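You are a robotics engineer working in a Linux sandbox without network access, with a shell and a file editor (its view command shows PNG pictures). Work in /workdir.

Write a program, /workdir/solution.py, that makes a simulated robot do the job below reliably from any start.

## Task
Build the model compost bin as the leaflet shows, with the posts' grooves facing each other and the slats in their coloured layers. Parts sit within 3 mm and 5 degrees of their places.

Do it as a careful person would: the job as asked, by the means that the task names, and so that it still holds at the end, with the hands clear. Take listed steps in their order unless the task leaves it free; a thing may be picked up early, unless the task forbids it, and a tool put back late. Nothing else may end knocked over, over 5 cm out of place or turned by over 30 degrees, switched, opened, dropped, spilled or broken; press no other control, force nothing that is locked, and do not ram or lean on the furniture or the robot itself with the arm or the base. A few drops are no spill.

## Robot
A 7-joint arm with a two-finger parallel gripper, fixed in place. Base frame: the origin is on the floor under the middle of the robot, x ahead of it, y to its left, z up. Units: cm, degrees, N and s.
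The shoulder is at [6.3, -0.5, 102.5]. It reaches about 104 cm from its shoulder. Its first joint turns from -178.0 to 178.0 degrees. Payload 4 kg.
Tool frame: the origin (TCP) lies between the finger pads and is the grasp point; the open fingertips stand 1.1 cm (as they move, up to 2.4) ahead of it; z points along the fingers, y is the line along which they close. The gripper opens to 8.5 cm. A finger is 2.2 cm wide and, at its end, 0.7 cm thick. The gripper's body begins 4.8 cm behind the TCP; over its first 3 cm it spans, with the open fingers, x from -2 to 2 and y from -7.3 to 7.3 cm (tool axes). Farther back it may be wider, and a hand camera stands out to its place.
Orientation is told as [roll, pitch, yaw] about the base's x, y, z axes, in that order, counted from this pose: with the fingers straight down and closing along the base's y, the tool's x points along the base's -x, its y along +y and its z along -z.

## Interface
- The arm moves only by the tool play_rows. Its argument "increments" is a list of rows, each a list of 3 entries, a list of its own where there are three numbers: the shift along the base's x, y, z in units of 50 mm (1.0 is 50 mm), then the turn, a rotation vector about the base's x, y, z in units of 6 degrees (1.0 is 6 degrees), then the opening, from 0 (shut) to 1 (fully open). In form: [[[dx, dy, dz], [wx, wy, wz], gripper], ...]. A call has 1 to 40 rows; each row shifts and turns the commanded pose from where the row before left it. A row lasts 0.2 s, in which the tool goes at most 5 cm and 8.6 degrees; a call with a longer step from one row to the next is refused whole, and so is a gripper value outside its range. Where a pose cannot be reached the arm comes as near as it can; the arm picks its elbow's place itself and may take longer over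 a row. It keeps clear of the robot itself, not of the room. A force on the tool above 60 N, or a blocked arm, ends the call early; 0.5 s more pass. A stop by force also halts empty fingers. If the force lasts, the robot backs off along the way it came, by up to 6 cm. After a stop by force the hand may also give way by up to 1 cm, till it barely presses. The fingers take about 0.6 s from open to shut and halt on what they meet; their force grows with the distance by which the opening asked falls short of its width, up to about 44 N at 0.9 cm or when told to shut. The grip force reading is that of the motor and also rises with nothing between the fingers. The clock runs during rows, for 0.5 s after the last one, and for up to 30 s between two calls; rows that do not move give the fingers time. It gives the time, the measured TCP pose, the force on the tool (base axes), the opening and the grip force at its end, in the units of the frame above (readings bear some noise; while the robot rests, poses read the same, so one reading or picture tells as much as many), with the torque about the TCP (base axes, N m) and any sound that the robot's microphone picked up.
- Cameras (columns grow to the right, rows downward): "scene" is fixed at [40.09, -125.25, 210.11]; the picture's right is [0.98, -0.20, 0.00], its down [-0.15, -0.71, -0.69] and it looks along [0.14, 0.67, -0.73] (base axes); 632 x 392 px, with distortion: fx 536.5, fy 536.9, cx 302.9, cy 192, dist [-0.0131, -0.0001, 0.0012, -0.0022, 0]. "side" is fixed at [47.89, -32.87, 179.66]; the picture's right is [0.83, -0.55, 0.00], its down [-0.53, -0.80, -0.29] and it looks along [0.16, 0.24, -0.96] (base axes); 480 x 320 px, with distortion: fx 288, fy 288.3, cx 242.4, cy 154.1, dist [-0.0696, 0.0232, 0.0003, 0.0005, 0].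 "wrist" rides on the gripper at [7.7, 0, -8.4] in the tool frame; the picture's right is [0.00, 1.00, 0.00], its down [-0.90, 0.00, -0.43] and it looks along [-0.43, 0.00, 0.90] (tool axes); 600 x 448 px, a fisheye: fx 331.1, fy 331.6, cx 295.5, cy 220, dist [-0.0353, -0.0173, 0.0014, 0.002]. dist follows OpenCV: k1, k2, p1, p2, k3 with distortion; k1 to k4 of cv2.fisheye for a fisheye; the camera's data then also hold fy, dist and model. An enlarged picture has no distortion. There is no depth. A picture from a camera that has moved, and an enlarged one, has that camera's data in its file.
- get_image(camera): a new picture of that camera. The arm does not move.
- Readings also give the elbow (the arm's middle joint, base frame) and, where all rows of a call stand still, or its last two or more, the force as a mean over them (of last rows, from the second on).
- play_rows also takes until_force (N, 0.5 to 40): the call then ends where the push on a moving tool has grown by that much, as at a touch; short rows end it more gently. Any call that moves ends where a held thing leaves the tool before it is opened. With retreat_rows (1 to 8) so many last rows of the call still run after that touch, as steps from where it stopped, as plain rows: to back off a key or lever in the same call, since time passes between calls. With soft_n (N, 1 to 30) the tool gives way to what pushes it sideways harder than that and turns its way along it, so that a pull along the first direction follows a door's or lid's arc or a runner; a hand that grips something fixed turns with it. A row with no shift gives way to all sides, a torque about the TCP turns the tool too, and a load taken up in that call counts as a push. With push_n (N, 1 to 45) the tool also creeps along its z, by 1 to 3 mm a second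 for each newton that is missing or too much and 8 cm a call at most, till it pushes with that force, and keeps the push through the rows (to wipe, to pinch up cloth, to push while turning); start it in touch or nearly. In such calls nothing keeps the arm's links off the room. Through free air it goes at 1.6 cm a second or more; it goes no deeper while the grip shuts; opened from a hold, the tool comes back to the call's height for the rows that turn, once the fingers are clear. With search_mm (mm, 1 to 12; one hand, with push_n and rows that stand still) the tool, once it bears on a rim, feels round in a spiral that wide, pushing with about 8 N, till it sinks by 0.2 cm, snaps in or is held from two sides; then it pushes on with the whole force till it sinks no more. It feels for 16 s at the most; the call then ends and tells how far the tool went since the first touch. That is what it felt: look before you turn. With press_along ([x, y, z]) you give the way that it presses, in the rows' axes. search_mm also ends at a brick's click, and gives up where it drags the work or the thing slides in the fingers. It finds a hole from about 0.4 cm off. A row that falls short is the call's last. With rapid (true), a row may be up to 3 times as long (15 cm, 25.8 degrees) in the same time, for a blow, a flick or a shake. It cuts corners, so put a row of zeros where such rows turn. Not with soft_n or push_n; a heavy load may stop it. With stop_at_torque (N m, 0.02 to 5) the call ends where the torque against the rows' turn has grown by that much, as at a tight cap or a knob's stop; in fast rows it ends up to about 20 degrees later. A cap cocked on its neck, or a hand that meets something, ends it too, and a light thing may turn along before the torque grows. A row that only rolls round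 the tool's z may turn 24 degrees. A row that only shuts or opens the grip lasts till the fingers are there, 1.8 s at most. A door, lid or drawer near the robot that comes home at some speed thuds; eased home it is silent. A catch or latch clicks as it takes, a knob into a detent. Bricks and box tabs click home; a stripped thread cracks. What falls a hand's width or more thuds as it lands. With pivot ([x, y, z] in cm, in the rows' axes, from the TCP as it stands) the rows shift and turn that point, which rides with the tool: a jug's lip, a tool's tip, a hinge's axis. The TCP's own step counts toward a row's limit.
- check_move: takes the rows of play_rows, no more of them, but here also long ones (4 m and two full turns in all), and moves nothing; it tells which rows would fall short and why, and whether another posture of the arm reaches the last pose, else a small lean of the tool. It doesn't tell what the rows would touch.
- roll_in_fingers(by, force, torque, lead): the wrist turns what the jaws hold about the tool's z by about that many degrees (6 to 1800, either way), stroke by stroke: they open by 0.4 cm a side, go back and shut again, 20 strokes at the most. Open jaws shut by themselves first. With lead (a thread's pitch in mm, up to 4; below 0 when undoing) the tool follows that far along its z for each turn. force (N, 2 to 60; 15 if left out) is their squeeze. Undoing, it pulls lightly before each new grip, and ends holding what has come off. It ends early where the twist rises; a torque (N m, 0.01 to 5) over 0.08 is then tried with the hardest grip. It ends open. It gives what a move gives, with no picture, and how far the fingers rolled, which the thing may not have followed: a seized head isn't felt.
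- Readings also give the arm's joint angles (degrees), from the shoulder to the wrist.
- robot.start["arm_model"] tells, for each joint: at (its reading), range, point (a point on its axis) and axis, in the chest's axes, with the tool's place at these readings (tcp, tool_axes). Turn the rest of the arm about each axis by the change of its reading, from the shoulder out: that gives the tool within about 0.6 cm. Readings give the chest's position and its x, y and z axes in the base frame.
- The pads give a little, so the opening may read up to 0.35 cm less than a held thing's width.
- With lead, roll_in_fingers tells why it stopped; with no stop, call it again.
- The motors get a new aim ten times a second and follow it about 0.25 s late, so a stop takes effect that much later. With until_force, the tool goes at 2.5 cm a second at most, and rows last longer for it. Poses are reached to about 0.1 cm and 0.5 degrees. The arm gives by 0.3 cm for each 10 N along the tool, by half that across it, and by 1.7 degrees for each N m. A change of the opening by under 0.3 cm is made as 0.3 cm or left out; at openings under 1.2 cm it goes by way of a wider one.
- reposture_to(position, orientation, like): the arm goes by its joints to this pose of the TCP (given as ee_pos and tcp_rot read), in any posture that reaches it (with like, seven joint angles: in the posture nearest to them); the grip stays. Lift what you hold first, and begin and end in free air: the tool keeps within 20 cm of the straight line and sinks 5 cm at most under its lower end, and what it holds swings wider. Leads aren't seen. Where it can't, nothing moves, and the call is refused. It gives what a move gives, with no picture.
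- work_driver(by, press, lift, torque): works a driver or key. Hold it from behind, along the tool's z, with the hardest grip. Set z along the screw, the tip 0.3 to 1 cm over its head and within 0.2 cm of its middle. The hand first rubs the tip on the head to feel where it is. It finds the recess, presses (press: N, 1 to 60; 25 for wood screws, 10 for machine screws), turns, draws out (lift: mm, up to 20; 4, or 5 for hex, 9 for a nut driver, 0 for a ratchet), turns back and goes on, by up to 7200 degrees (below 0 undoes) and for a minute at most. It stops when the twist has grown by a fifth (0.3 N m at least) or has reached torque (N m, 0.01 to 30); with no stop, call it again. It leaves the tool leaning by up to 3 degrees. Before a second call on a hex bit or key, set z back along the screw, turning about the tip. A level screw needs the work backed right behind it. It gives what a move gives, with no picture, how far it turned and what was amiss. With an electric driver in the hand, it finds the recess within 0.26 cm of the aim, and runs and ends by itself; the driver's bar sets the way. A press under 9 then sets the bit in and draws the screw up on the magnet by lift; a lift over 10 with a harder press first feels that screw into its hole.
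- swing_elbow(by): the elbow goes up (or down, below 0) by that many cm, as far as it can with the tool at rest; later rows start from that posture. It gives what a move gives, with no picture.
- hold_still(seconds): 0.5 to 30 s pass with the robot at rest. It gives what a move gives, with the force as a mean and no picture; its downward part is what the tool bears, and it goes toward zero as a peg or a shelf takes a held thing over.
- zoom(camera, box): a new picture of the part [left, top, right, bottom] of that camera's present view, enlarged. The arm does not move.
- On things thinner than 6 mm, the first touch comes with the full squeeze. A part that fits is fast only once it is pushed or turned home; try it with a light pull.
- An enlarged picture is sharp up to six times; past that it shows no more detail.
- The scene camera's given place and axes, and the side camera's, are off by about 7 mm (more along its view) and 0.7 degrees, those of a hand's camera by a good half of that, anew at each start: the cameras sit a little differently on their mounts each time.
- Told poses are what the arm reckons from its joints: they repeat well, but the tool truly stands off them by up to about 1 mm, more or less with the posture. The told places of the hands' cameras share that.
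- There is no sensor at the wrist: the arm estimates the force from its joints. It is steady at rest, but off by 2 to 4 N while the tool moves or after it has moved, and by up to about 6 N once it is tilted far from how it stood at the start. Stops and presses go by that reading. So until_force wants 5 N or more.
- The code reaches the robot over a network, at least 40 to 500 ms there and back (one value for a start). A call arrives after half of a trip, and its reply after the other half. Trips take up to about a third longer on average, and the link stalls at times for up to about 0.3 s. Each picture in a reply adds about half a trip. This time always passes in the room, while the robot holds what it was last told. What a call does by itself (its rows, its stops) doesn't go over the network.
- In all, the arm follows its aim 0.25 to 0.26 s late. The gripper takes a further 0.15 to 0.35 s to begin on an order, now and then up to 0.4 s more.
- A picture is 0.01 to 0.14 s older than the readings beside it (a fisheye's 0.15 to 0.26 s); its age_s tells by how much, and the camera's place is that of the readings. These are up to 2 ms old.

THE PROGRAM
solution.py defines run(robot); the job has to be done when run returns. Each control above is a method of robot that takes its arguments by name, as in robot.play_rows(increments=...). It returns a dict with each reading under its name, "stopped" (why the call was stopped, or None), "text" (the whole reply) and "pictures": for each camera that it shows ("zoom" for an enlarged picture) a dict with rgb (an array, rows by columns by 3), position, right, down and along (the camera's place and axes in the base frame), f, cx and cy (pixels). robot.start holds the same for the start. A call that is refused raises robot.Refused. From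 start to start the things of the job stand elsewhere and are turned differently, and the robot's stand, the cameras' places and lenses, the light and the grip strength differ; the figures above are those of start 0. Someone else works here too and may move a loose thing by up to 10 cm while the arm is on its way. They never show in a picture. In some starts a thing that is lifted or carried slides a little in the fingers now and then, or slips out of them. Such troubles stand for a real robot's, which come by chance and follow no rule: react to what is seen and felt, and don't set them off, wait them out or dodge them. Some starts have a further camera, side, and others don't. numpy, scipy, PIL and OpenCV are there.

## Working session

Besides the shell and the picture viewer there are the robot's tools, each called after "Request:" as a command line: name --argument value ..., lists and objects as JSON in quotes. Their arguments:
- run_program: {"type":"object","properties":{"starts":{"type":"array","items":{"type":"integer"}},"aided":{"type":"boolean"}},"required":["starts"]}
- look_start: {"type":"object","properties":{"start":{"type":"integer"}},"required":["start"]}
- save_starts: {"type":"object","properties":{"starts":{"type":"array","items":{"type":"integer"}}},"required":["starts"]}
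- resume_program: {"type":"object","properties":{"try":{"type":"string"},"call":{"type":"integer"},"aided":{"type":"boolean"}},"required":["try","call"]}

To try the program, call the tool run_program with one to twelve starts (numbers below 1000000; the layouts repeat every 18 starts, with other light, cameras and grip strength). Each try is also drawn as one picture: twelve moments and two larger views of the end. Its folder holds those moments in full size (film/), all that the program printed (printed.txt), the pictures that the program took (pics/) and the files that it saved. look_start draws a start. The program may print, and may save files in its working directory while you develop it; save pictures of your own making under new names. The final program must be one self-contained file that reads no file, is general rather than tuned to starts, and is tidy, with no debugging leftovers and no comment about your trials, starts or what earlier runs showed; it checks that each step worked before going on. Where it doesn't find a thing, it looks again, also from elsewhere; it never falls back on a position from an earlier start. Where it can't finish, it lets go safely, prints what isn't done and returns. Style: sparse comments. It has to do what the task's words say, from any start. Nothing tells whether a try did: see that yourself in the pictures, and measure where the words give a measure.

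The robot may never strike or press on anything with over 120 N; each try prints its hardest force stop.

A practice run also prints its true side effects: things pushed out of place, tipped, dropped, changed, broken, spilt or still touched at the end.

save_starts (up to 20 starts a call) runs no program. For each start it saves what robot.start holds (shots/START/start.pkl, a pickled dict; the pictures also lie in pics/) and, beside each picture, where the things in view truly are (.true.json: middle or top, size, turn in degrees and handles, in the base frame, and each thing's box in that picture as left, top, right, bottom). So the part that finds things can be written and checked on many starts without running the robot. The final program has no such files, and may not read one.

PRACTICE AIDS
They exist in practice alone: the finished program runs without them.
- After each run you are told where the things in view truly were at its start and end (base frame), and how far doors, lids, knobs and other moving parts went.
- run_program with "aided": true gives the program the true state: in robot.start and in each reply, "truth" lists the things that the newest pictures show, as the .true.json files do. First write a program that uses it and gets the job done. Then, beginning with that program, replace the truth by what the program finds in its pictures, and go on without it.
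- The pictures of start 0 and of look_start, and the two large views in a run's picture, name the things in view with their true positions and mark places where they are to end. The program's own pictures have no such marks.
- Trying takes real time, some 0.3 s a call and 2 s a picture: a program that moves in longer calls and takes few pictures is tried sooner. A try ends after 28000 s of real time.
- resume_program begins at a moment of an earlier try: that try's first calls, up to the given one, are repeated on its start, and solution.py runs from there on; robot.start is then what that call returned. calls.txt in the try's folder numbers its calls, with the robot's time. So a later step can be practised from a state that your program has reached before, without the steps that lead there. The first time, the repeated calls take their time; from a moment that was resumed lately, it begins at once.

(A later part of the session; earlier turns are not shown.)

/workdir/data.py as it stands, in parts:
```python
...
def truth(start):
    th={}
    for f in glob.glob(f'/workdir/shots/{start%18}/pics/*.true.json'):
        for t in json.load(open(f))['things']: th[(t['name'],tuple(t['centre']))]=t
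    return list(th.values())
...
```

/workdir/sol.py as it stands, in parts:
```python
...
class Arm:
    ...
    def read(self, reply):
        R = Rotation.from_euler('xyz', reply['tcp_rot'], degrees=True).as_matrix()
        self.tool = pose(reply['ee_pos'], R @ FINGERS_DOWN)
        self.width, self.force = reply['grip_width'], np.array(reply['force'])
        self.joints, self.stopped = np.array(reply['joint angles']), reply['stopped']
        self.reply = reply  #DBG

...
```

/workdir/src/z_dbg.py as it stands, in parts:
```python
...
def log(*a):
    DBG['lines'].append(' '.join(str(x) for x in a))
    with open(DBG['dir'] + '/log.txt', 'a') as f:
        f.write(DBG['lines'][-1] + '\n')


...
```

```bash
cd /workdir && cat src/f_scene.py src/g_job.py src/z_dbg.py
```

```text
# ---------------------------------------------------------------- looking at the table

STANDING = np.array([0.6, 0.6, 0.06, 0.3, 0.3, 6.0])
FREE = np.array([1.0, 1.0, 1.0, 10.0, 10.0, 10.0])
IN_HAND = np.array([0.5, 0.04, 0.5, 0.5, 5.0, 0.5])
FLAT = ('base', 'rack', 'tray')
COLOURS = ('brown', 'green', 'yellow')
MARKS = {
    'post': np.array(rectangle(1.4, 1.4, POST_H) + rectangle(0.7, 0.7, POST_H)),
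    'tube': ring(1.25, TUBE_H, 8)[:, 0],
    'slat': strokes(rectangle(6.6, 0.4, SLAT_H), 1.5)[:, 0],
    'lid': np.r_[ring(2.3, LID_H + COLLAR_H, 12)[:, 0], strokes(rectangle(8.8, 8.8, LID_H), 6)[:, 0]],
    'thermometer': np.r_[ring(DIAL_R, DIAL_H / 2, 8)[:, 0], np.outer([-2, -4, -6, -7], UP)],
    'socket': strokes(rectangle(1.5, 1.5, 0), 1.0)[:, 0],
    'hole': ring(1.4, 0, 12)[:, 0],
    'slot': strokes(rectangle(6.6, 0.5, 0), 1.5)[:, 0],
}


def marks(part):
    return carry(part.T, MARKS[part.kind])


def over(part, points, margin=0.0):
    """Whether points lie above a flat part."""
    return (np.abs(carry(inv(part.T), points)[..., :2]) < part.shape.solids[0][1][:2] + margin).all(-1)


class Scene:
    """The robot's knowledge of the table, and the means to refresh it."""

    def __init__(self, robot):
        self.robot, self.arm = robot, Arm(robot)
        self.mount, self.calibrated = np.zeros(6), False
        self.lens = View(robot.start['pictures']['wrist'], self.mount)
        self.camera = inv(self.arm.tool) @ self.lens.told
        self.base, self.fixtures, self.loose, self.built = None, [], [], {}
        self.held = self.grip = None

    def parts(self):
        return [p for p in [self.base, *self.fixtures, *self.loose, *self.built.values()] if p and p is not self.held]

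    def screens(self, *without):
        return [s for p in self.parts() if p not in without for s in p.solids(0.03 if p.kind in FLAT else 0.08)]

    def world(self, *without, parts=None):
        """Everything the hand must avoid; the leaflet stands behind the boards."""
        parts = self.parts() if parts is None else parts
        solids = [block((20, 130), (-100, 100), (60, TABLE))]
        back = max([carry(p.T, p.shape.skin)[:, 0].max() for p in parts if p.kind in FLAT], default=80.0)
        solids += placed(pose([back + 3, 0, TABLE], ry(-48)), [block((0, 40), (-45, 40), (-20, 0))])
        return Solids(solids + [s for p in parts if p not in without
                                for s in p.solids(0.25 if p.kind in ('post', 'tube', 'holder') else 0.0)])

    def body(self):
        points = hand_skin(self.arm.width)
        return np.r_[points, carry(self.grip, self.held.shape.skin)] if self.held else points

    def travel(self, goal):
        ceiling = max([carry(p.T, p.shape.skin)[:, 2].max() for p in self.parts()] + [TABLE + 14]) + 2.5
        path = route(self.arm.tool, goal, self.body(), self.world(), ceiling)
        if path is None:
            raise Trouble('no clear way for the arm')
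        self.arm.move(*path, pace=3.0 if self.held else 4.5)
        if abs(self.arm.joints[2]) > 12 and self.world().gap(carry(goal, self.body())) > 1.5:
            log('   elbow', self.arm.joints)  #DBG
            self.arm.reposture(goal)
            self.arm.move(goal)

    def in_the_way(self, tool, with_load=True):
        load = placed(tool @ self.grip, self.held.shape.solids, 0.08) if self.held and with_load else []
        return placed(tool, hand_solids(self.arm.width), 0.1) + load

    def lens_at(self, tool):
        self.lens.told = tool @ self.camera
        return self.lens.remount(self.mount)

    def picture(self, points=None, margin=0.8, with_load=True):
        """A picture of the hand camera, enlarged round the points if there are any."""
        if points is None:
            shot = self.robot.get_image(camera='wrist')['pictures']['wrist']
        else:
            lens = self.lens_at(self.arm.tool)
            uv = np.clip(lens.project(points), 0, lens.size)
            half = np.clip(np.ptp(uv, axis=0).max() / 2 + margin * lens.scale(points).max(), 50, lens.size.min() / 2 - 1)
            centre = np.clip((uv.min(0) + uv.max(0)) / 2, half, lens.size - half)
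            box = [int(x) for x in np.r_[centre - half, centre + half]]
            shot = self.robot.zoom(camera='wrist', box=box)['pictures']['zoom']
        keep_shot(shot, self)  #DBG
        return View(shot, self.mount, self.arm.tool, self.in_the_way(self.arm.tool, with_load))

    def facing(self, point, axes, distance, side=0.0):
        """The tool pose that has the point in the middle of the free part of the picture."""
        return pose(point - axes @ (self.camera[:3, 3] + [-0.19 * distance, side, 0.98 * distance]), axes)

    def views_of(self, points, stances, margin=0.8):
        """Enlarged pictures from stances given as heading (from the robot's), lean, side step and distance."""
        centre, world, views = points.mean(0), self.world(), []
        for heading, lean, side, distance in stances:
            for less, more in itertools.product((0, 10, 20), (0, -3, 3, -6)):
                turn = bearing(centre - SHOULDER) + heading
                T = self.facing(centre, attitude(turn, lean + less * np.cos(np.radians(heading))), distance + more, side)
                if strain(T) < 2 and world.gap(carry(T, self.body())) > 2.5:
                    self.travel(T)
                    views.append(self.picture(points, margin))
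                    break
        return views

    def vantage(self, tool, landmarks, skip=0):
        """A pose near `tool`, turned like it, from which the landmarks are in plain view."""
        points = np.concatenate([marks(p) for p in landmarks]) + 0.12 * UP
        ahead, body, world = unit(np.cross(tool[:3, 1], tool[:3, 2]) * [1, 1, 0]), self.body(), self.world()
        axes, screens = np.stack([ahead, np.cross(UP, ahead), UP]), self.screens(*landmarks)
        steps = itertools.product((0, -4, 4, -8, -13), (0, 3.5, -3.5, 7, -7, 12, -12, 18, -18), (2.5, 5, 8, 11, 15, 20))
        found = []
        for step in sorted(steps, key=norm):
            if len(found) > skip and norm(step) / 40 > sorted(f[0] for f in found)[skip]:
                break
            T = shifted(tool, np.array(step) @ axes)
            if strain(T) > 3.5:
                continue
            lens = self.lens_at(T)
            hidden = ~lens.covers(lens.project(points), 12) | Solids(screens + self.in_the_way(T)).hide(lens.eye, points)
            cost = norm(step) / 40 + 2.5 * hidden.mean() + (max(0, slant(lens.eye - points.mean(0)) - 20) / 40) ** 2
            if world.gap(carry(T, body)) > 1.8:
                found.append((cost, T))
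        if len(found) <= skip:
            raise Trouble('no place to look from')
        return sorted(found, key=lambda f: f[0])[skip][1]

    def refit(self, part, views, span=0.6, turns=(0,), sigma=None):
        """Best pose of a part near its believed one, and how well the pictures confirm it."""
        others = self.screens(part, *[p for p in self.parts() if p.kind in FLAT and part.kind in ('socket', 'hole', 'slot')])
        frame = (lambda T: pose(carry(T, MARKS[part.kind]).mean(0))) if part.kind in MARKS else (lambda T: None)
        sigma = sigma if sigma is not None else STANDING if part.upright else FREE
        guesses = [part.T @ turned(rz(a)) for a in turns]
        step = max(0.05, span / 12)
        guesses = [part.T] + scan(views, part.shape, guesses, span, step, others, min(4, len(guesses)))
        T, share = max((fit(views, part.shape, T, sigma, others, 2.5 * step, frame(T)) for T in guesses), key=lambda f: f[1])
        show('refit ' + part.name, views, part.shape, part.T, T, others, share)  #DBG
        return T, share

    def measure(self, part):
        """Updates a part from an enlarged picture; returns how far it was off, or None if it is not there."""
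        views = [self.picture(marks(part), 1.2)]
        turns = range(0, 360, 90) if part.kind == 'post' and part in self.loose else (0,)
        T, share = self.refit(part, views, turns=turns)
        if share < 0.55:
            T, share = self.refit(part, views, 1.5, [a + b for a in turns for b in range(-12, 13, 3)])
        if share < 0.55:
            return None
        shift, turn = difference(part.T, T)
        part.T = T
        return norm(shift) + norm(turn) / 10

    def inspect(self, tool, landmarks):
        """Measures the landmarks from near a tool pose, if need be from a second place."""
        for skip in (0, 6):
            self.travel(self.vantage(tool, landmarks, skip))
            changes = [self.measure(p) for p in landmarks]
            if None not in changes:
                return max(changes)
        raise Trouble('the %s is not where it was' % landmarks[changes.index(None)].name)

    def measure_grip(self):
        """Finds how the held part sits between the fingers."""
        part, tool = self.held, self.arm.tool
        if self.arm.width < 0.08:
            raise Trouble('the %s slipped out of the fingers' % part.name)
        T, lens = tool @ self.grip, self.lens_at(tool)
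        lens.hand = self.in_the_way(tool, False)
        points = carry(T, lens.visible(part.shape, T, ()).mean(1))
        views = [self.picture(points, 0.5, False)]
        pads = tool @ pose([0, 0, fingertip(self.arm.width) - 1.0])
        sigma = IN_HAND * ([1, 1, 1, 6, 1, 6] if part.kind in ('thermometer', 'lid') else 1)
        best = fit(views, part.shape, T, sigma, (), 0.15, pads)
        if best[1] < 0.75:
            guesses = [pads @ turned(ry(a)) @ inv(pads) @ T for a in np.arange(-24, 24.1, 1.5)]
            guesses = scan(views, part.shape, guesses, 1.3, 0.065, (), 5, tool[:3, [0, 2]].T)
            best = max([best] + [fit(views, part.shape, S, sigma, (), 0.15, pads) for S in guesses], key=lambda f: f[1])
        show('grip ' + part.name, views, part.shape, T, best[0], (), best[1], pads)  #DBG
        if best[1] < 0.45:
            raise Trouble('cannot see how the %s is held' % part.name)
        self.grip = inv(tool) @ best[0]

    def overview(self, aside=0.0):
        views = []
        for x, y, heading, lean in ((44, 30, 15, 14), (66, 26, 12, 22), (68, -8, -4, 22), (44, -8, -4, 14),
                                    (42, -44, -22, 14), (62, -42, -20, 22)):
            axes = attitude(heading, lean)
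            T = lifted(pose([x + aside, y + aside, TABLE + 46] - axes @ self.camera[:3, 3], axes), 0)
            if not self.base and not views:
                self.arm.move(raised(self.arm.tool, max(0, TABLE + 34 - self.arm.tool[2, 3])))
                self.arm.reposture(T)
            self.travel(T)
            views.append(self.picture())
        return views

    def confirm(self, kind, spots, height, views, count, colour=None, turns=(0,), span=0.6, least=0.5):
        """The best-fitting parts of a kind at the spots found by colour."""
        found = []
        for T, _ in spots:
            part = Part(kind, raised(T, height), colour)
            near = sorted(views, key=lambda v: norm(v.eye - part.middle))[:4]
            part.T, share = self.refit(part, near, span, turns)
            if share > least and all(norm(part.middle - p.middle) > 1.5 for p in self.parts() + [f[1] for f in found]):
                found.append((share, part))
        return [p for _, p in sorted(found, key=lambda f: -f[0])[:count]]

    def find_base(self, views):
        spots = peaks(plan_view(views, 'base', [TABLE + BASE_H]), (10, 10), range(0, 90, 3), 1, 0.3)
        if not spots:
            raise Trouble('the base is not in view')
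        T = raised(spots[0][0], TABLE + BASE_H)
        if not self.calibrated:
            self.base = Part('base', T)
            close = self.views_of(carry(T, rectangle(10, 10, 0)), [
                (0, 24, 0, 33), (0, 8, 9, 32), (75, 15, 0, 32), (135, -3, 0, 31), (0, 8, -9, 32), (-75, 15, 0, 32),
                (-135, -3, 0, 31)], 1.5)
            result = calibrate(close, T, self.mount)
            log('calibration', len(close), result and (result[0], result[1][:3, 3], bearing(result[1][:3, 0]), result[2]))  #DBG
            if result is None or result[2] > 0.04:
                raise Trouble('the base did not show well enough to calibrate the camera')
            self.mount, self.base.T, self.calibrated = result[0], result[1], True
            for v in views:
                v.remount(self.mount).cache.clear()
            return
        before = self.base.T
        T = min((T @ turned(rz(a)) for a in range(0, 360, 90)), key=lambda S: norm(difference(before, S)[1]))
        self.move_base(T)
        T, share = self.refit(self.base, views, 1.0, range(-4, 5, 2))
        if share < 0.4:
            self.move_base(before)
            raise Trouble('the base is not in view')
        self.move_base(T)

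    def move_base(self, T):
        for part in self.built.values():
            part.T = T @ inv(self.base.T) @ part.T
        self.base.T = T

    def missing(self, kind, colour=None):
        have = [p for p in self.loose + list(self.built.values()) if (p.kind, p.colour) == (kind, colour)]
        return (4 if kind in ('post', 'slat') else 1) - len(have)

    def survey(self, aside=0.0):
        """Finds everything anew, except the held part; what is built goes with the base."""
        views = self.overview(aside)
        self.find_base(views)
        self.fixtures, self.loose = [], [self.held] if self.held else []
        top, foot = TABLE + BOARD_H, TABLE + BOARD_H - SLOT_DEPTH
        wood = sum(plan_view(views, t, [top]) for t in ('wood', 'lid', 'post') + COLOURS).clip(0, 1)
        boards = sorted(peaks(wood, (14.8, 15.1), range(-45, 45, 3), 2, 0.4), key=lambda s: -s[0][1, 3])
        for kind, spot in zip(('rack', 'tray'), boards):
            self.fixtures += self.confirm(kind, [spot], top, views, 1, turns=range(-3, 4), span=1.0, least=0.25)
        zone = np.any([over(p, GROUND, 1.0) for p in self.fixtures] or [GROUND[..., 0] > 0], 0)

        def standing(tint, heights, half, yaws, count):
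            return peaks(plan_view(views, tint, heights) * zone, half, yaws, count + 2, 0.15) if count > 0 else []

        if self.missing('lid'):
            spots = peaks(plan_view(views, 'lid', [top + LID_H]), (8.7, 8.7), range(0, 90, 3), 1, 0.4)
            self.loose += self.confirm('lid', spots, top, views, 1, turns=range(-3, 4), span=1.0)
        n = self.missing('tube')
        spots = standing('tube', [top + h for h in (2, 5, 8, 11)], (0.9, 0.9), [0], n)
        self.loose += self.confirm('tube', spots, foot, views, n, least=0.4)
        n = self.missing('post')
        spots = standing('post', [top + h for h in (2, 5, 8)], (1.1, 1.1), [0], n + 1)
        self.loose += self.confirm('post', [s for s in spots], foot, views, n, turns=range(0, 360, 6), least=0.4)
        spots = [s for s in spots if all(norm((s[0][:3, 3] - p.middle)[:2]) > 3 for p in self.loose)]
        self.fixtures += self.confirm('holder', spots, top, views, 1, span=0.8, least=0.35)
        for colour in COLOURS:
            n = self.missing('slat', colour)
            spots = standing(colour, [top + 2], (6.35, 0.4), range(0, 180, 3), n)
            self.loose += self.confirm('slat', spots, foot, views, n, colour, range(-2, 3), least=0.4)
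        if self.missing('thermometer'):
            self.find_thermometer(views)
        show_all(self, views)  #DBG

    def floor(self, point):
        flats = [p for p in self.parts() if (p.kind in FLAT or p.kind == 'lid') and over(p, point)]
        return max([p.T[2, 3] + (LID_H if p.kind == 'lid' else 0) for p in flats], default=TABLE)

    def find_thermometer(self, views):
        zone = np.any([over(p, GROUND, 5.0) for p in self.parts() if p.kind in FLAT], 0)
        steel = plan_view(views, 'steel', [TABLE + 2]) + plan_view(views, 'steel', [TABLE + 3.3])
        spots = peaks(steel * zone * np.where(over(self.base, GROUND, 0.3), 0.3, 1.0), (1.6, 1.6), [0], 4, 0.01)
        log('steel', [(T[:2, 3], round(s, 2)) for T, s in spots])  #DBG
        for T, _ in spots:
            part = Part('thermometer', raised(T, self.floor(T[:3, 3]) + DIAL_R))
            if self.locate_thermometer(part):
                self.loose.append(part)
                return

    def locate_thermometer(self, part):
        """Pose of the thermometer, lying or standing on its dial, from the place of its head."""
        head, world, others = carry(part.T, DIAL_H / 2 * UP), self.world(part), self.screens(part)
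        views = self.views_of(head + ring(7.0, 0, 8)[:, 0], [(0, 22, 0, 25), (65, 0, 0, 25), (-65, 0, 0, 25)], 0)
        guesses = []
        for floor in {self.floor(head + d) for d in ring(1.5, 0, 8)[:, 0]}:
            guesses.append(pose([*head[:2], floor + DIAL_H], rx(180)))
            for heading, tilt in itertools.product(range(0, 360, 8), (14.5, 8, 2, -4, -10)):
                T = pose([*head[:2], floor + DIAL_R + 0.1], rz(heading) @ ry(90 - tilt)) @ pose(-DIAL_H / 2 * UP)
                if -0.6 < world.gap(carry(T, np.outer([-3, -4, -5, -6, -7], UP))) < 0.9:
                    guesses.append(T)
        guesses = scan(views, part.shape, guesses, 1.8, 0.15, others, 6)
        T, share = max((fit(views, part.shape, T, FREE, others, 0.4) for T in guesses), key=lambda f: f[1])
        show('thermometer', views, part.shape, guesses[0], T, others, share)  #DBG
        axis = T[:3, 2]
        part.T = pose(T[:3, 3], rz(bearing(axis)) @ ry(slant(axis)))
        return share > 0.45


# ---------------------------------------------------------------- picking and placing

class Site:
    """Where a part goes: the landmarks that fix the place, and how deep the part sinks in."""

    def __init__(self, key, landmarks, goal, depth):
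        self.key, self.landmarks, self.goal, self.depth = key, landmarks, goal, depth

    def goals(self, kind):
        n = SYMMETRY[kind]
        return [self.goal() @ turned(rz(360 * k / n)) for k in range(n)]


def upright_at(point, heading):
    return pose(point, rz(heading))


def recess(key, kind, T, depth):
    mouth = Part(kind, T)
    return Site(key, [mouth], lambda: upright_at(mouth.T[:3, 3] - depth * UP, bearing(mouth.T[:3, 0])), depth)


class Job(Scene):
    def site(self, key):
        kind, base = key[0], self.base.T
        level = base[2, 3]
        if kind == 'post':
            a, b = CORNERS[key[1]]
            return recess(key, 'socket', base @ pose([PITCH * a, PITCH * b, 0], rz(90 * key[1])), SOCKET_DEPTH)
        if kind == 'tube':
            return recess(key, 'hole', base, SOCKET_DEPTH)
        if kind == 'slat':
            posts = [self.built['post', k % 4] for k in (key[1], key[1] + 1)]

            def in_grooves():
                a, b = carry(posts[0].T, [0.8, 0, POST_H]), carry(posts[1].T, [0, 0.8, POST_H])
                return upright_at([*(a + b)[:2] / 2, level + SLAT_H * key[2]], bearing(b - a))

            return Site(key, posts, in_grooves, POST_H - SOCKET_DEPTH - SLAT_H * key[2])
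        tube = self.built['tube',]
        height, depth = (POST_H, TUBE_H - POST_H) if kind == 'lid' else (TUBE_H, STEM_L)
        return Site(key, [tube], lambda: upright_at(
            [*carry(tube.T, TUBE_H * UP)[:2], level - SOCKET_DEPTH + height], bearing(base[:3, 0])), depth)

    def lift_for(self, part):
        return 3.8 if part.kind == 'slat' else 2.5

    def transfer(self, part, site, bound=30.0):
        return best_transfer(part.T, self.lift_for(part), GRASPS[part.kind], site.goals(part.kind), site.depth,
                             self.world(part, parts=self.parts()).plus(part.solids()), self.world(part), bound)

    def pick(self, part, grasp):
        """Returns False, with the hand empty, if the part has to be planned for again."""
        arm = self.arm
        arm.set_opening(grasp.width + PLAY)
        if self.inspect(part.T @ grasp.G, [part]) > 1.0:
            return False
        at = part.T @ grasp.G
        self.travel(backed(at, BACK_OFF))
        for back in (0.3, 0.0):
            if not arm.follow([backed(at, back)], 0.5, until_force=12):
                arm.move(backed(at, BACK_OFF))
                raise Trouble('the hand met something on the way to the %s' % part.name)
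        log('  at grasp', np.r_[difference(at, arm.tool)])  #DBG
        arm.set_opening(0)
        log('  closed', arm.width, arm.reply['finger_force'], arm.force, np.r_[difference(at, arm.tool)])  #DBG
        if not max(0.1, grasp.width - 0.45) < arm.width < grasp.width + 0.25:
            arm.set_opening(grasp.width + PLAY)
            arm.move(backed(at, BACK_OFF))
            raise Trouble('the fingers missed the %s' % part.name)
        self.held, self.grip = part, inv(grasp.G)
        if not arm.follow([raised(at, self.lift_for(part))], 0.5, until_force=25):
            raise Trouble('the %s did not come up' % part.name)
        return True

    def place(self, site, goal):
        arm, part = self.arm, self.held
        for dx, dy in ((0, 0), (0, 0), (0, 0.05), (0, -0.05), (0.05, 0), (-0.05, 0)):
            self.inspect(raised(goal, site.depth) @ inv(self.grip), site.landmarks)
            self.measure_grip()
            goal = min(site.goals(part.kind), key=lambda T: norm(difference(T, goal)[1]))

            def tool(height):
                return raised(goal @ pose([dx, dy, 0]), height) @ inv(self.grip)

            self.travel(tool(site.depth + 1.0))
            if self.lower(tool, site.depth):
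                break
            arm.move(raised(arm.tool, site.depth + 1.5 - (arm.tool @ self.grip)[2, 3] + goal[2, 3]), pace=0.6)
        else:
            raise Trouble('the %s does not go in' % part.name)
        arm.set_opening(arm.width + 1.0)
        part.T, self.held = goal, None
        arm.move(raised(arm.tool, min(site.depth, 9.0) + 3 if part.kind == 'slat' else 4), pace=1.5)

    def lower(self, tool, depth):
        """Feels the held part in through the mouth and down to its seat."""
        arm = self.arm
        rest = None
        heights = [depth + 0.6, depth + 0.35, depth + 0.12, depth - 0.1, depth - 0.35, depth - 0.7]
        heights += list(np.arange(depth - 1.5, 0.4, -2.0)) + [0.25, 0.0, -0.25]
        for height in heights:
            free = arm.follow([tool(height)], 0.5, until_force=14)
            rest = arm.force if height > depth else rest
            log('    h %.2f' % height, np.r_[difference(tool(height), arm.tool)], arm.force - rest)  #DBG
            if not free or arm.force[2] - rest[2] > 5:
                return height < 0.2
        return True

    def fit_in(self, keys):
        """Fits one loose part at the hardest of the open sites."""
        key = max(keys, key=lambda k: norm((self.site(k).goal()[:3, 3] - SHOULDER)[:2]))
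        site, best = self.site(key), None
        colour = COLOURS[key[2]] if key[0] == 'slat' else None
        for part in sorted((p for p in self.loose if (p.kind, p.colour) == (key[0], colour)), key=lambda p: norm(p.middle[:2])):
            plan = self.transfer(part, site, best[0] if best else 30.0)
            best = plan + (part,) if plan else best
        if best is None:
            raise Trouble('no %s that the hand can take' % key[0])
        cost, grasp, goal, part = best
        log('==', key, part.name, part.T[:3, 3], 'cost %.1f' % cost, 'lean %.0f' % (180 - slant((goal @ grasp.G)[:3, 2])), 't', self.arm.reply['time_s'])  #DBG
        if self.pick(part, grasp):
            self.place(site, goal)
            self.loose.remove(part)
            self.built[key] = part
            self.inspect(goal @ grasp.G, [part])
            log('  placed', np.r_[difference(goal, part.T)])  #DBG

    def build(self):
        self.survey()
        for keys in ([('post', k) for k in range(4)], [('tube',)], *[[('slat', k, layer) for k in range(4)] for layer in range(3)],
                     [('lid',)], [('thermometer',)]):
            while any(k not in self.built for k in keys):
                self.fit_in([k for k in keys if k not in self.built])


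def run(robot):
    start_log()  #DBG
    job = Job(robot)
    try:
        job.build()
    except Trouble as trouble:
        print('Not done:', trouble)
    finally:  #DBG
        end_log(job)  #DBG


def overlay(v, items, sc=1):
    im = cv2.resize(v.rgb, None, fx=sc, fy=sc, interpolation=cv2.INTER_CUBIC)
    for shape, T, others, col in items:
        for a, b in (v.project(carry(T, v.visible(shape, T, others))) + 0.5) * sc - 0.5:
            a, b = a + 0.2 * (b - a), b + 0.2 * (a - b)
            cv2.line(im, tuple((a * 16).astype(int)), tuple((b * 16).astype(int)), col, 1, cv2.LINE_AA, 4)
    return np.ascontiguousarray(im[::-1, ::-1, ::-1])


import os, pickle, time
np.set_printoptions(precision=2, suppress=True, linewidth=200)
DBG = dict(n=0, lines=[], shots=[], t0=time.time(), dir='.')


def start_log():
    DBG.update(n=0, lines=[], shots=[], t0=time.time())


def log(*a):
    DBG['lines'].append(' '.join(str(x) for x in a))
    with open(DBG['dir'] + '/log.txt', 'a') as f:
        f.write(DBG['lines'][-1] + '\n')


def keep_shot(shot, scene):
    DBG['shots'].append(({k: v for k, v in shot.items() if k != 'rgb'}, scene.arm.tool, scene.arm.width))


def show(tag, views, shape, T0, T, others, share, frame=None):
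    if views and views[0].fisheye is not None:
        log('  (%s share %.2f)' % (tag, share), T[:3, 3], '%.1f' % bearing(T[:3, 0]))
        return
    DBG['n'] += 1
    d = np.array(difference(T0, T))
    if frame is not None:
        M = inv(frame) @ T @ inv(T0) @ frame
        d = np.array(difference(np.eye(4), M))
    log('  [%03d] %s share %.2f' % (DBG['n'], tag, share), 'shot', len(DBG['shots']), T[:3, 3], '%.1f' % bearing(T[:3, 0]), 'moved', d.ravel())
    if views:
        im = np.hstack([overlay(v, [(shape, T, others, (255, 0, 0))]) for v in views])
        cv2.putText(im, '%03d %s %.2f' % (DBG['n'], tag, share), (4, 18), 0, 0.6, (255, 0, 255), 2)
        cv2.imwrite(DBG['dir'] + '/f%03d.jpg' % DBG['n'], im, [1, 88])


def show_all(scene, views):
    DBG['n'] += 1
    ims = [overlay(v, [(p.shape, p.T, scene.screens(p), (255, 0, 0)) for p in scene.parts()]) for v in views]
    cv2.imwrite(DBG['dir'] + '/f%03d.jpg' % DBG['n'], np.vstack([np.hstack(ims[:3]), np.hstack(ims[3:6])]), [1, 88])
    log('  [%03d] survey' % DBG['n'], sorted(p.name for p in scene.parts()), 'real %.0f' % (time.time() - DBG['t0']))


def end_log(job):
    pickle.dump(dict(shots=DBG['shots'], mount=job.mount, camera=job.camera), open('dbg.pkl', 'wb'))
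    print('built', len(job.built), 'real %.0f s' % (time.time() - DBG['t0']), 'sim', job.arm.reply['time_s'], 'pics', len(DBG['shots']))
```

```bash
cd /workdir; cat data.py mont.py; ls runs; ls runs/007_start0 | head -60; cat runs/007_start0/log.txt | head -80
```

```text
import pickle,glob,json,numpy as np
def truth(start):
    th={}
    for f in glob.glob(f'/workdir/shots/{start%18}/pics/*.true.json'):
        for t in json.load(open(f))['things']: th[(t['name'],tuple(t['centre']))]=t
    return list(th.values())
def surveys():
    for d in sorted(glob.glob('/workdir/runs/006_start*')):
        s=int(d.split('start')[1]); yield s,pickle.load(open(d+'/log.pkl','rb')),truth(s)
import sys,cv2,numpy as np
# usage: mont.py out cols [--rot] [--h H] files...
a=sys.argv[1:]; out=a[0]; cols=int(a[1]); a=a[2:]
rot='--rot' in a; a=[x for x in a if x!='--rot']
H=600
if '--h' in a: i=a.index('--h'); H=int(a[i+1]); del a[i:i+2]
ims=[]
for f in a:
    im=cv2.imread(f)
    if rot: im=im[::-1,::-1].copy()
    s=H/im.shape[0]; im=cv2.resize(im,None,fx=s,fy=s,interpolation=cv2.INTER_AREA if s<1 else cv2.INTER_CUBIC)
    cv2.putText(im,f.split('/')[-1],(4,16),0,0.5,(0,0,255),1); ims.append(im)
W=max(i.shape[1] for i in ims); H=max(i.shape[0] for i in ims)
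rows=(len(ims)+cols-1)//cols
M=np.zeros((rows*H,cols*W,3),np.uint8)
for k,im in enumerate(ims): M[k//cols*H:k//cols*H+im.shape[0],k%cols*W:k%cols*W+im.shape[1]]=im
cv2.imwrite(out,M)
002_start0
003_start0
004_start0
005_start0
006_start19
006_start20
006_start21
006_start22
006_start23
006_start24
006_start25
006_start26
006_start27
006_start31
006_start33
006_start35
007_start0
008_start0
009_start0
010_start0
011_start0
calls.txt
dbg.pkl
f001.jpg
f002.jpg
f003.jpg
f004.jpg
f005.jpg
f006.jpg
f007.jpg
f008.jpg
f009.jpg
f010.jpg
f011.jpg
f012.jpg
f013.jpg
f014.jpg
f015.jpg
f016.jpg
f017.jpg
film
film.png
log.txt
pics
printed.txt
solution.py
   elbow [-39.1  21.2  30.   74.3 -20.5  77.4  47.4]
   elbow [-37.3  42.1 -26.9  63.6   2.5  75.6  81.9]
   elbow [ -6.3  30.8  22.4  78.4 -15.1  65.8  21.5]
   elbow [ 17.7  40.2  24.   64.8  -0.3  75.7 -83.1]
calibration 7 (array([-0.55, -0.22,  0.45, -0.37,  0.49,  0.27]), array([64.12, -9.41, 76.25]), np.float64(86.55125900410978), 0.008763065336914516)
  (refit rack share 0.84) [64.66 19.01 75.34] 0.1
  (refit tray share 0.60) [ 64.13 -37.75  75.36] -2.9
  (refit lid share 0.87) [ 69.33 -43.22  75.54] 87.1
  (refit post share 0.63) [ 52.15 -46.26  74.4 ] -3.5
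  (refit post share 0.80) [ 52.84 -32.66  74.42] -92.3
  (refit post share 0.48) [ 53.36 -26.34  74.42] -34.4
  (refit post share 0.69) [ 52.47 -39.49  74.4 ] 176.0
  (refit post share 0.29) [ 73.28 -27.38  74.4 ] 5.9
  (refit post share 0.45) [ 52.98 -24.69  74.39] -149.0
  (refit post share 0.28) [ 68.   -42.13  74.4 ] -127.1
  (refit holder share 0.93) [ 73.45 -26.89  75.39] -0.0
  (refit brown slat share 0.32) [58.64 11.1  74.37] 90.3
  (refit brown slat share 0.64) [78.58 11.23 74.39] 90.2
  (refit brown slat share 0.49) [53.55 11.21 74.36] 90.1
  (refit brown slat share 0.42) [73.56 11.27 74.39] 89.9
  (refit brown slat share 0.34) [55.53 11.89 74.4 ] 60.1
  (refit green slat share 0.47) [68.54 26.89 74.39] 89.6
  (refit green slat share 0.55) [68.48 11.26 74.39] 90.1
  (refit green slat share 0.66) [63.52 26.86 74.38] 89.8
  (refit green slat share 0.79) [58.53 26.87 74.41] 90.0
  (refit green slat share 0.27) [60.7  25.98 74.4 ] 60.7
  (refit yellow slat share 0.81) [53.52 26.84 74.4 ] 90.1
  (refit yellow slat share 0.84) [73.53 26.78 74.39] 90.2
  (refit yellow slat share 0.90) [78.54 26.87 74.39] 89.9
  (refit yellow slat share 0.77) [63.57 11.16 74.39] 90.1
  (refit yellow slat share 0.37) [76.03 26.42 74.41] 60.3
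  (refit yellow slat share 0.32) [77.38 18.87 74.4 ] 76.6
steel [(array([53.2, -2. ]), 0.33), (array([ 59.2, -20.4]), 0.31), (array([52.8, -7.8]), 0.3), (array([ 52.4, -16.8]), 0.3)]
   elbow [-33.7  34.8 -44.1  93.5  26.5  62.7  44.8]
   elbow [ 21.2  29.3  30.9  94.9 -16.8  60.6 -52.7]
  [001] thermometer share 0.45 shot 15 [54.57 -1.15 75.37] 178.3 moved [-1.02  1.94 -2.71 -0.48 -6.71  0.5 ]
   elbow [-37.3  42.1 -26.1  72.1  18.4  69.7  54.9]
   elbow [ -1.7  41.3  31.3  73.6 -21.1  70.9 -52.6]
  [002] thermometer share 0.26 shot 18 [ 60.76 -21.3   78.14] 88.3 moved [ 0.08 -0.02  0.14 -0.65  0.27 -0.71]
   elbow [-35.3  32.3 -35.   92.9  20.6  61.5  50.1]
   elbow [ 13.6  29.5  30.   94.4 -16.4  60.8 -53. ]
  [003] thermometer share 0.44 shot 20 [54.29 -6.3  76.39] 176.2 moved [-0.01 -0.11  0.45  0.39  5.82  0.4 ]
   elbow [-40.6  33.1 -27.5  89.1  16.6  62.1  54.4]
   elbow [  2.9  31.7  31.   91.2 -17.8  61.8 -51.9]
  [004] thermometer share 0.35 shot 22 [ 53.74 -15.22  74.83] 143.3 moved [ 0.15 -0.09 -1.05  0.04 -1.62  8.46]
  [005] survey ['base', 'brown slat', 'brown slat', 'brown slat', 'green slat', 'green slat', 'green slat', 'green slat', 'holder', 'lid', 'post', 'post', 'post', 'post', 'rack', 'tray', 'yellow slat', 'yellow slat', 'yellow slat', 'yellow slat'] real 174
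== ('post', 0) post [ 52.47 -39.49  74.4 ] cost 0.0 lean 0 t 200.9
   elbow [-55.6  55.6 -34.   50.8  27.7  80.2 115.6]
  [006] refit post share 0.98 shot 23 [ 52.39 -39.57  74.37] 177.1 moved [-0.08 -0.08 -0.03 -0.05 -0.14  1.14]
  at grasp [ 0.01  0.01  0.04 -0.21 -0.06 -0.05]
  closed 2.4 43.7 [ 0.3 -1.6  1.7] [ 0.01  0.01  0.06 -0.21 -0.06 -0.05]
   elbow [-14.   59.3  12.9  37.  -11.2  84.3  18.6]
  [007] refit socket share 1.00 shot 24 [ 70.68 -16.86  76.29] 86.6 moved [-0.01 -0.04  0.06  0.04  0.12  0.  ]
  [008] grip post share 0.95 shot 25 [ 70.47 -20.21  78.81] 86.4 moved [ 0.   -0.02 -0.07  0.38 -0.18  0.04]
    h 2.10 [-0.02 -0.03  0.04 -0.01  0.18  0.31] [0. 0. 0.]
    h 1.85 [ 0.07  0.02 -0.02 -0.14 -0.31 -0.29] [0. 0. 0.]
    h 1.62 [-0.01  0.04  0.02 -0.01  0.18 -0.19] [0. 0. 0.]
    h 1.40 [-0.02  0.01 -0.02 -0.01  0.18  0.31] [1.2 0.  1.3]
    h 1.15 [-0.05  0.02 -0.01 -0.13 -0.11 -0.19] [0.6 0.3 0.6]
    h 0.80 [-0.01  0.    0.04 -0.12  0.09 -0.19] [-0.9  0.5  0.1]
    h 0.25 [-0.01 -0.05  0.02  0.28 -0.04  0.21] [-1.9  0.9  2.7]
    h 0.00 [-0.    0.04  0.07 -0.22  0.09  0.21] [-2.2  0.6  3.7]
    h -0.25 [-0.01 -0.03  0.34  0.18  0.07 -0.19] [-2.9  1.1  7.5]
  [009] refit post share 1.00 shot 26 [ 70.68 -16.79  74.78] 86.5 moved [-0.    0.07 -0.01  0.13  0.04 -0.07]
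  placed [-0.01  0.02  0.04  0.13  0.04 -0.06]
== ('post', 1) post [ 52.15 -46.26  74.4 ] cost 0.0 lean 0 t 256.0
   elbow [ -36.2   62.4   29.5   31.1  -26.1   90.  -132.6]
  [010] refit post share 1.00 shot 27 [ 52.08 -46.32  74.4 ] -3.0 moved [-0.07 -0.06  0.    0.1  -0.06  0.47]
  at grasp [ 0.   -0.05  0.04 -0.07  0.03 -0.17]
  closed 2.4 43.6 [-0.4 -1.1  2.1] [ 0.   -0.06  0.05 -0.08 -0.07 -0.17]
   elbow [-11.4  56.9 -17.8  44.   15.1  80.8  -4.5]
  [011] refit socket share 1.00 shot 28 [71.51 -2.88 76.29] 176.6 moved [-0.02 -0.05  0.02  0.03  0.04  0.02]
  [012] grip post share 1.00 shot 29 [71.33 -6.31 78.79] 176.8 moved [ 0.09 -0.01 -0.02 -0.08 -0.25 -0.23]
    h 2.10 [-0.02  0.07  0.04 -0.09 -0.15 -0.24] [0. 0. 0.]
    h 1.85 [ 0.05 -0.05 -0.03 -0.09 -0.15 -0.34] [0. 0. 0.]
    h 1.62 [-0.05 -0.02  0.06  0.04  0.35  0.16] [0. 0. 0.]
    h 1.40 [ 0.03  0.06 -0.04 -0.09 -0.05  0.16] [-1.8 -1.6  1.2]
    h 1.15 [-0.02 -0.02 -0.05 -0.09 -0.05  0.16] [-3.7 -0.8  1.5]
    h 0.80 [-0.02  0.01  0.02  0.11 -0.06 -0.14] [-0.7 -0.9  0.4]
    h 0.25 [ 0.    0.    0.03  0.23  0.13 -0.14] [-1.4 -1.5  1.3]
```

View /workdir/start0/pics/000_scene.png

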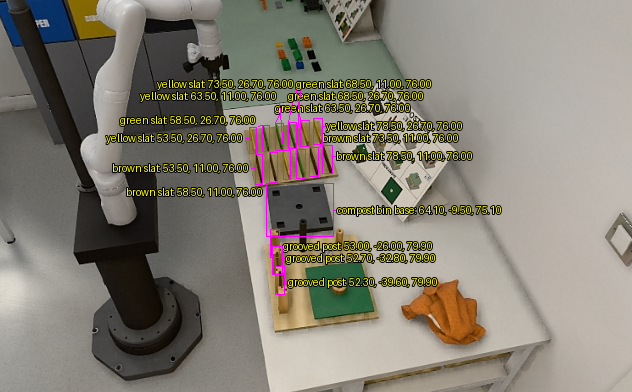

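View /workdir/runs/007_start0/f005.jpg

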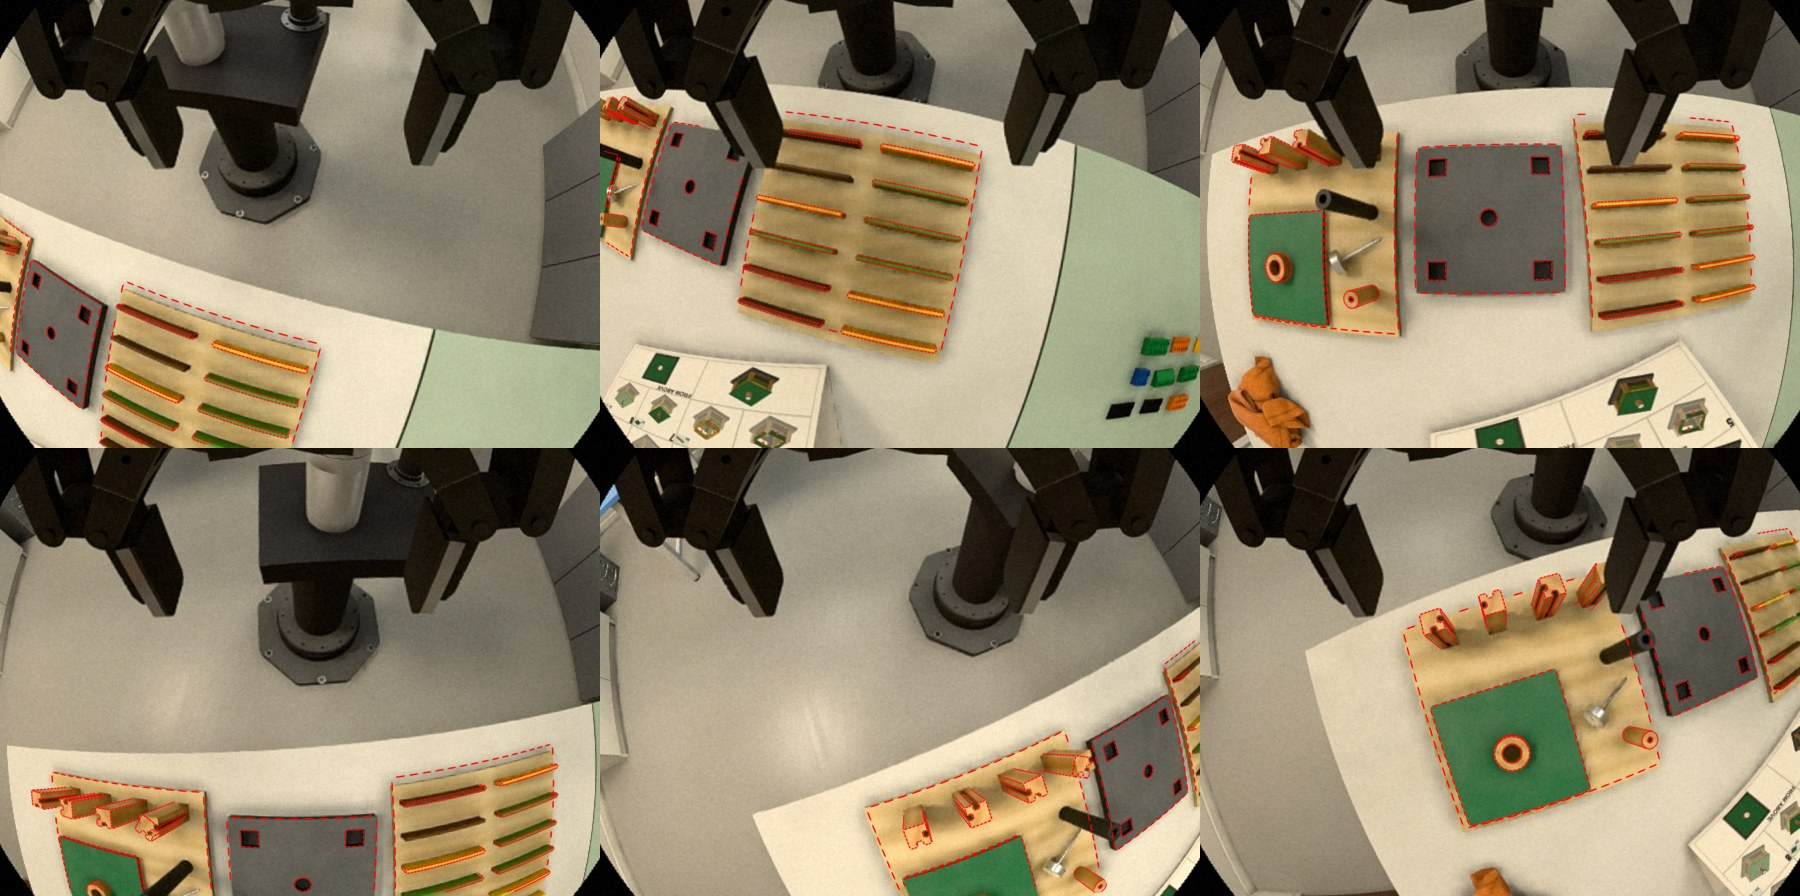

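```bash
cd /workdir && cat t_det.py t_cal.py; ls runs/007_start0/pics | head -70; python -c "
import pickle
d=pickle.load(open('runs/006_start19/log.pkl','rb'))
print(type(d), d.keys() if isinstance(d,dict) else len(d))
"
```

```text
from sol import *
import data,time,pickle
np.set_printoptions(precision=2,suppress=True,linewidth=150)
cal=pickle.load(open('cal.pkl','rb'))
ims=[]
for s,L,tr in data.surveys():
    V=[View(e[1],cal[s][0]) for e in L[:3]]
    t=time.time()
    out={}
    out['base']=peaks(plan_view(V,'base',[76.2]),(10,10),range(0,90,4),3)
    out['wood']=peaks(plan_view(V,'wood',[75.4])+sum(plan_view(V,k,[76]) for k in('lid','post','brown','green','yellow')),(14.8,15.1),range(-15,16,3),3)
    out['lid']=peaks(plan_view(V,'lid',[76.2]),(8.7,8.7),range(0,90,4),2)
    for k in ('brown','green','yellow'): out[k]=peaks(plan_view(V,k,[77]),(6.35,0.4),range(0,180,4),5,0.1)
    out['post']=peaks(plan_view(V,'post',[77,79,81,83,85]),(1.1,1.1),[0],7,0.1)
    out['tube']=peaks(plan_view(V,'tube',[77,80,83,86,88.5]),(0.9,0.9),[0],3,0.1)
    out['steel']=peaks(plan_view(V,'steel',[76.5]),(1.6,1.6),[0],5,0.02)
    print(s,round(time.time()-t,1),{k:[round(f[1],2) for f in v] for k,v in out.items()})
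    P=GROUND+75.6*UP; best=np.full(P.shape[:2],1e9); im=np.zeros(P.shape,np.uint8)
    for v in V:
        uv=v.project(P); d=np.where(v.covers(uv),norm(P-v.eye,axis=-1),1e9); m=d<best; best=np.minimum(best,d); im[m]=v.sample(v.rgb,uv)[m]
    for k,v in out.items():
        for i,(T,sc) in enumerate(v):
            c=(T[:2,3]-GROUND[0,0,:2])/CELL
            col={'steel':(255,0,255),'post':(0,0,255),'tube':(0,255,255)}.get(k,(255,0,0))
            cv2.circle(im,(int(c[1]),int(c[0])),3,col,-1)
            if k in('steel',): cv2.putText(im,str(i),(int(c[1])+4,int(c[0])),0,0.5,col,1)
    ims.append(im[:,:,::-1])
cv2.imwrite('view/a.png',np.vstack([np.hstack(ims[i:i+3]) for i in range(0,12,3)]))
from sol import *
import data,time,pickle
np.set_printoptions(precision=3,suppress=True,linewidth=150)
out={}
for s,L,tr in data.surveys():
    b=[t for t in tr if 'base' in t['name']][0]
    yaw=b.get('turn',b.get('yaw',0))
    if s==19: print(b)
    Z=[View(e[1],np.zeros(6)) for e in L if e[0]=='cal' and 'model' not in e[1]]
    T0=pose(np.array(b['centre'])+[0,0,1.1],rz(yaw))
    t=time.time()
    m,B,res=calibrate(Z,nudged(T0,[0.5,-0.4,0,0,0,1]),np.zeros(6))
    print(s,len(Z),m,np.r_[difference(T0,B)],round(res,4),round(time.time()-t,2))
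    out[s]=(m,B)
pickle.dump(out,open('cal.pkl','wb'))
000_scene.json
000_scene.png
000_side.json
000_side.png
000_wrist.json
000_wrist.png
005_wrist.json
005_wrist.png
007_wrist.json
007_wrist.png
010_wrist.json
010_wrist.png
012_wrist.json
012_wrist.png
017_wrist.json
017_wrist.png
020_wrist.json
020_wrist.png
023_zoom.json
023_zoom.png
025_zoom.json
025_zoom.png
030_zoom.json
030_zoom.png
033_zoom.json
033_zoom.png
038_zoom.json
038_zoom.png
043_zoom.json
043_zoom.png
046_zoom.json
046_zoom.png
052_zoom.json
052_zoom.png
057_zoom.json
057_zoom.png
060_zoom.json
060_zoom.png
065_zoom.json
065_zoom.png
070_zoom.json
070_zoom.png
075_zoom.json
075_zoom.png
080_zoom.json
080_zoom.png
085_zoom.json
085_zoom.png
090_zoom.json
090_zoom.png
096_zoom.json
096_zoom.png
106_zoom.json
106_zoom.png
107_zoom.json
107_zoom.png
123_zoom.json
123_zoom.png
129_zoom.json
129_zoom.png
140_zoom.json
140_zoom.png
141_zoom.json
141_zoom.png
156_zoom.json
156_zoom.png
160_zoom.json
160_zoom.png
162_zoom.json
162_zoom.png
<class 'list'> 16
```

```bash
cd /workdir && python -c "
import data,numpy as np,cv2,json
print(cv2.imread('runs/007_start0/pics/023_zoom.png').shape, open('runs/007_start0/pics/023_zoom.json').read()[:600])
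for s in range(18):
    tr=data.truth(s)
    b=[t for t in tr if 'base' in t['name']]
    sl=np.array([t['centre'] for t in tr if 'slat' in t['name']]); po=np.array([t['centre'] for t in tr if 'post' in t['name']])
    print(s,[(t['centre'][:2],t.get('turn')) for t in b],len(sl),sl.mean(0)[:2].round(1),sl[:,0].max(),len(po),po.mean(0)[:2].round(1))
"; cat runs/007_start0/calls.txt | head -30
```

```text
(600, 600, 3) {"position": [57.17, -8.13, 108.35], "right": [-0.1585, -0.9873, -0.0024], "down": [-0.987, 0.1583, 0.0302], "along": [-0.0295, 0.0072, -0.9995], "f": 669.1, "cx": 289.8, "cy": 498.2, "age_s": 0.188}
0 [([64.1, -9.5], None)] 12 [66.  18.8] 78.5 4 [ 55.5 -27. ]
1 [([63.2, -10.7], None)] 12 [61.  18.8] 73.5 4 [ 51.8 -27.6]
2 [([58.7, -4.3], None)] 12 [61.  23.8] 73.5 4 [ 49.  -23.2]
3 [([56.6, -9.6], None)] 12 [61.  18.8] 73.5 4 [ 50.1 -27.9]
4 [([53.7, -14.7], None)] 12 [56.  13.8] 68.5 4 [ 44.6 -32.7]
5 [([57.1, 0.0], None)] 12 [56.  28.8] 68.5 4 [ 45.4 -17.3]
6 [([49.1, -5.3], None)] 12 [56.  23.8] 68.5 4 [ 45.5 -22.9]
7 [([52.3, -9.0], None)] 12 [51.  18.8] 63.5 4 [ 41.4 -26.7]
8 [([51.7, 0.2], None)] 12 [55.4 28.5] 68.0 4 [ 44.9 -17.8]
9 [([55.2, -9.7], None)] 12 [56.  18.8] 68.5 4 [ 45.9 -27.5]
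10 [([57.2, -15.8], None)] 12 [55.  13.2] 67.7 4 [ 47.4 -33.7]
11 [([60.8, -4.2], None)] 12 [60.6 23.4] 73.4 4 [ 51.6 -23.7]
12 [([63.1, -16.5], None)] 12 [61.2 13.4] 74.0 4 [ 52.1 -33.9]
13 [([55.1, -4.0], None)] 12 [56.  23.8] 68.5 4 [ 46.5 -22.9]
14 [([65.0, -20.6], None)] 12 [66.   8.8] 78.5 4 [ 55.7 -37.8]
15 [([54.4, -14.2], None)] 12 [56.  13.8] 68.5 4 [ 46.  -33.5]
16 [([54.5, -19.9], None)] 12 [56.   8.8] 68.5 4 [ 46.2 -38.3]
17 [([64.0, -4.0], None)] 12 [66.  23.8] 78.5 4 [ 56.7 -22.8]
1 1.6 s play_rows
2 11.0 s reposture_to
3 12.2 s play_rows
4 12.3 s get_image
5 15.4 s play_rows
6 15.5 s get_image
7 19.0 s play_rows
8 19.1 s get_image
9 22.2 s play_rows
10 22.3 s get_image
11 26.0 s play_rows
12 28.1 s reposture_to
13 29.3 s play_rows
14 29.4 s get_image
15 32.3 s play_rows
16 32.4 s get_image
17 37.9 s play_rows
18 38.0 s zoom
19 40.7 s play_rows
20 40.8 s zoom
21 46.3 s play_rows
22 48.3 s reposture_to
23 49.5 s play_rows
24 49.7 s zoom
25 53.4 s play_rows
26 53.5 s zoom
27 59.5 s play_rows
28 61.4 s reposture_to
29 62.6 s play_rows
30 62.7 s zoom
```

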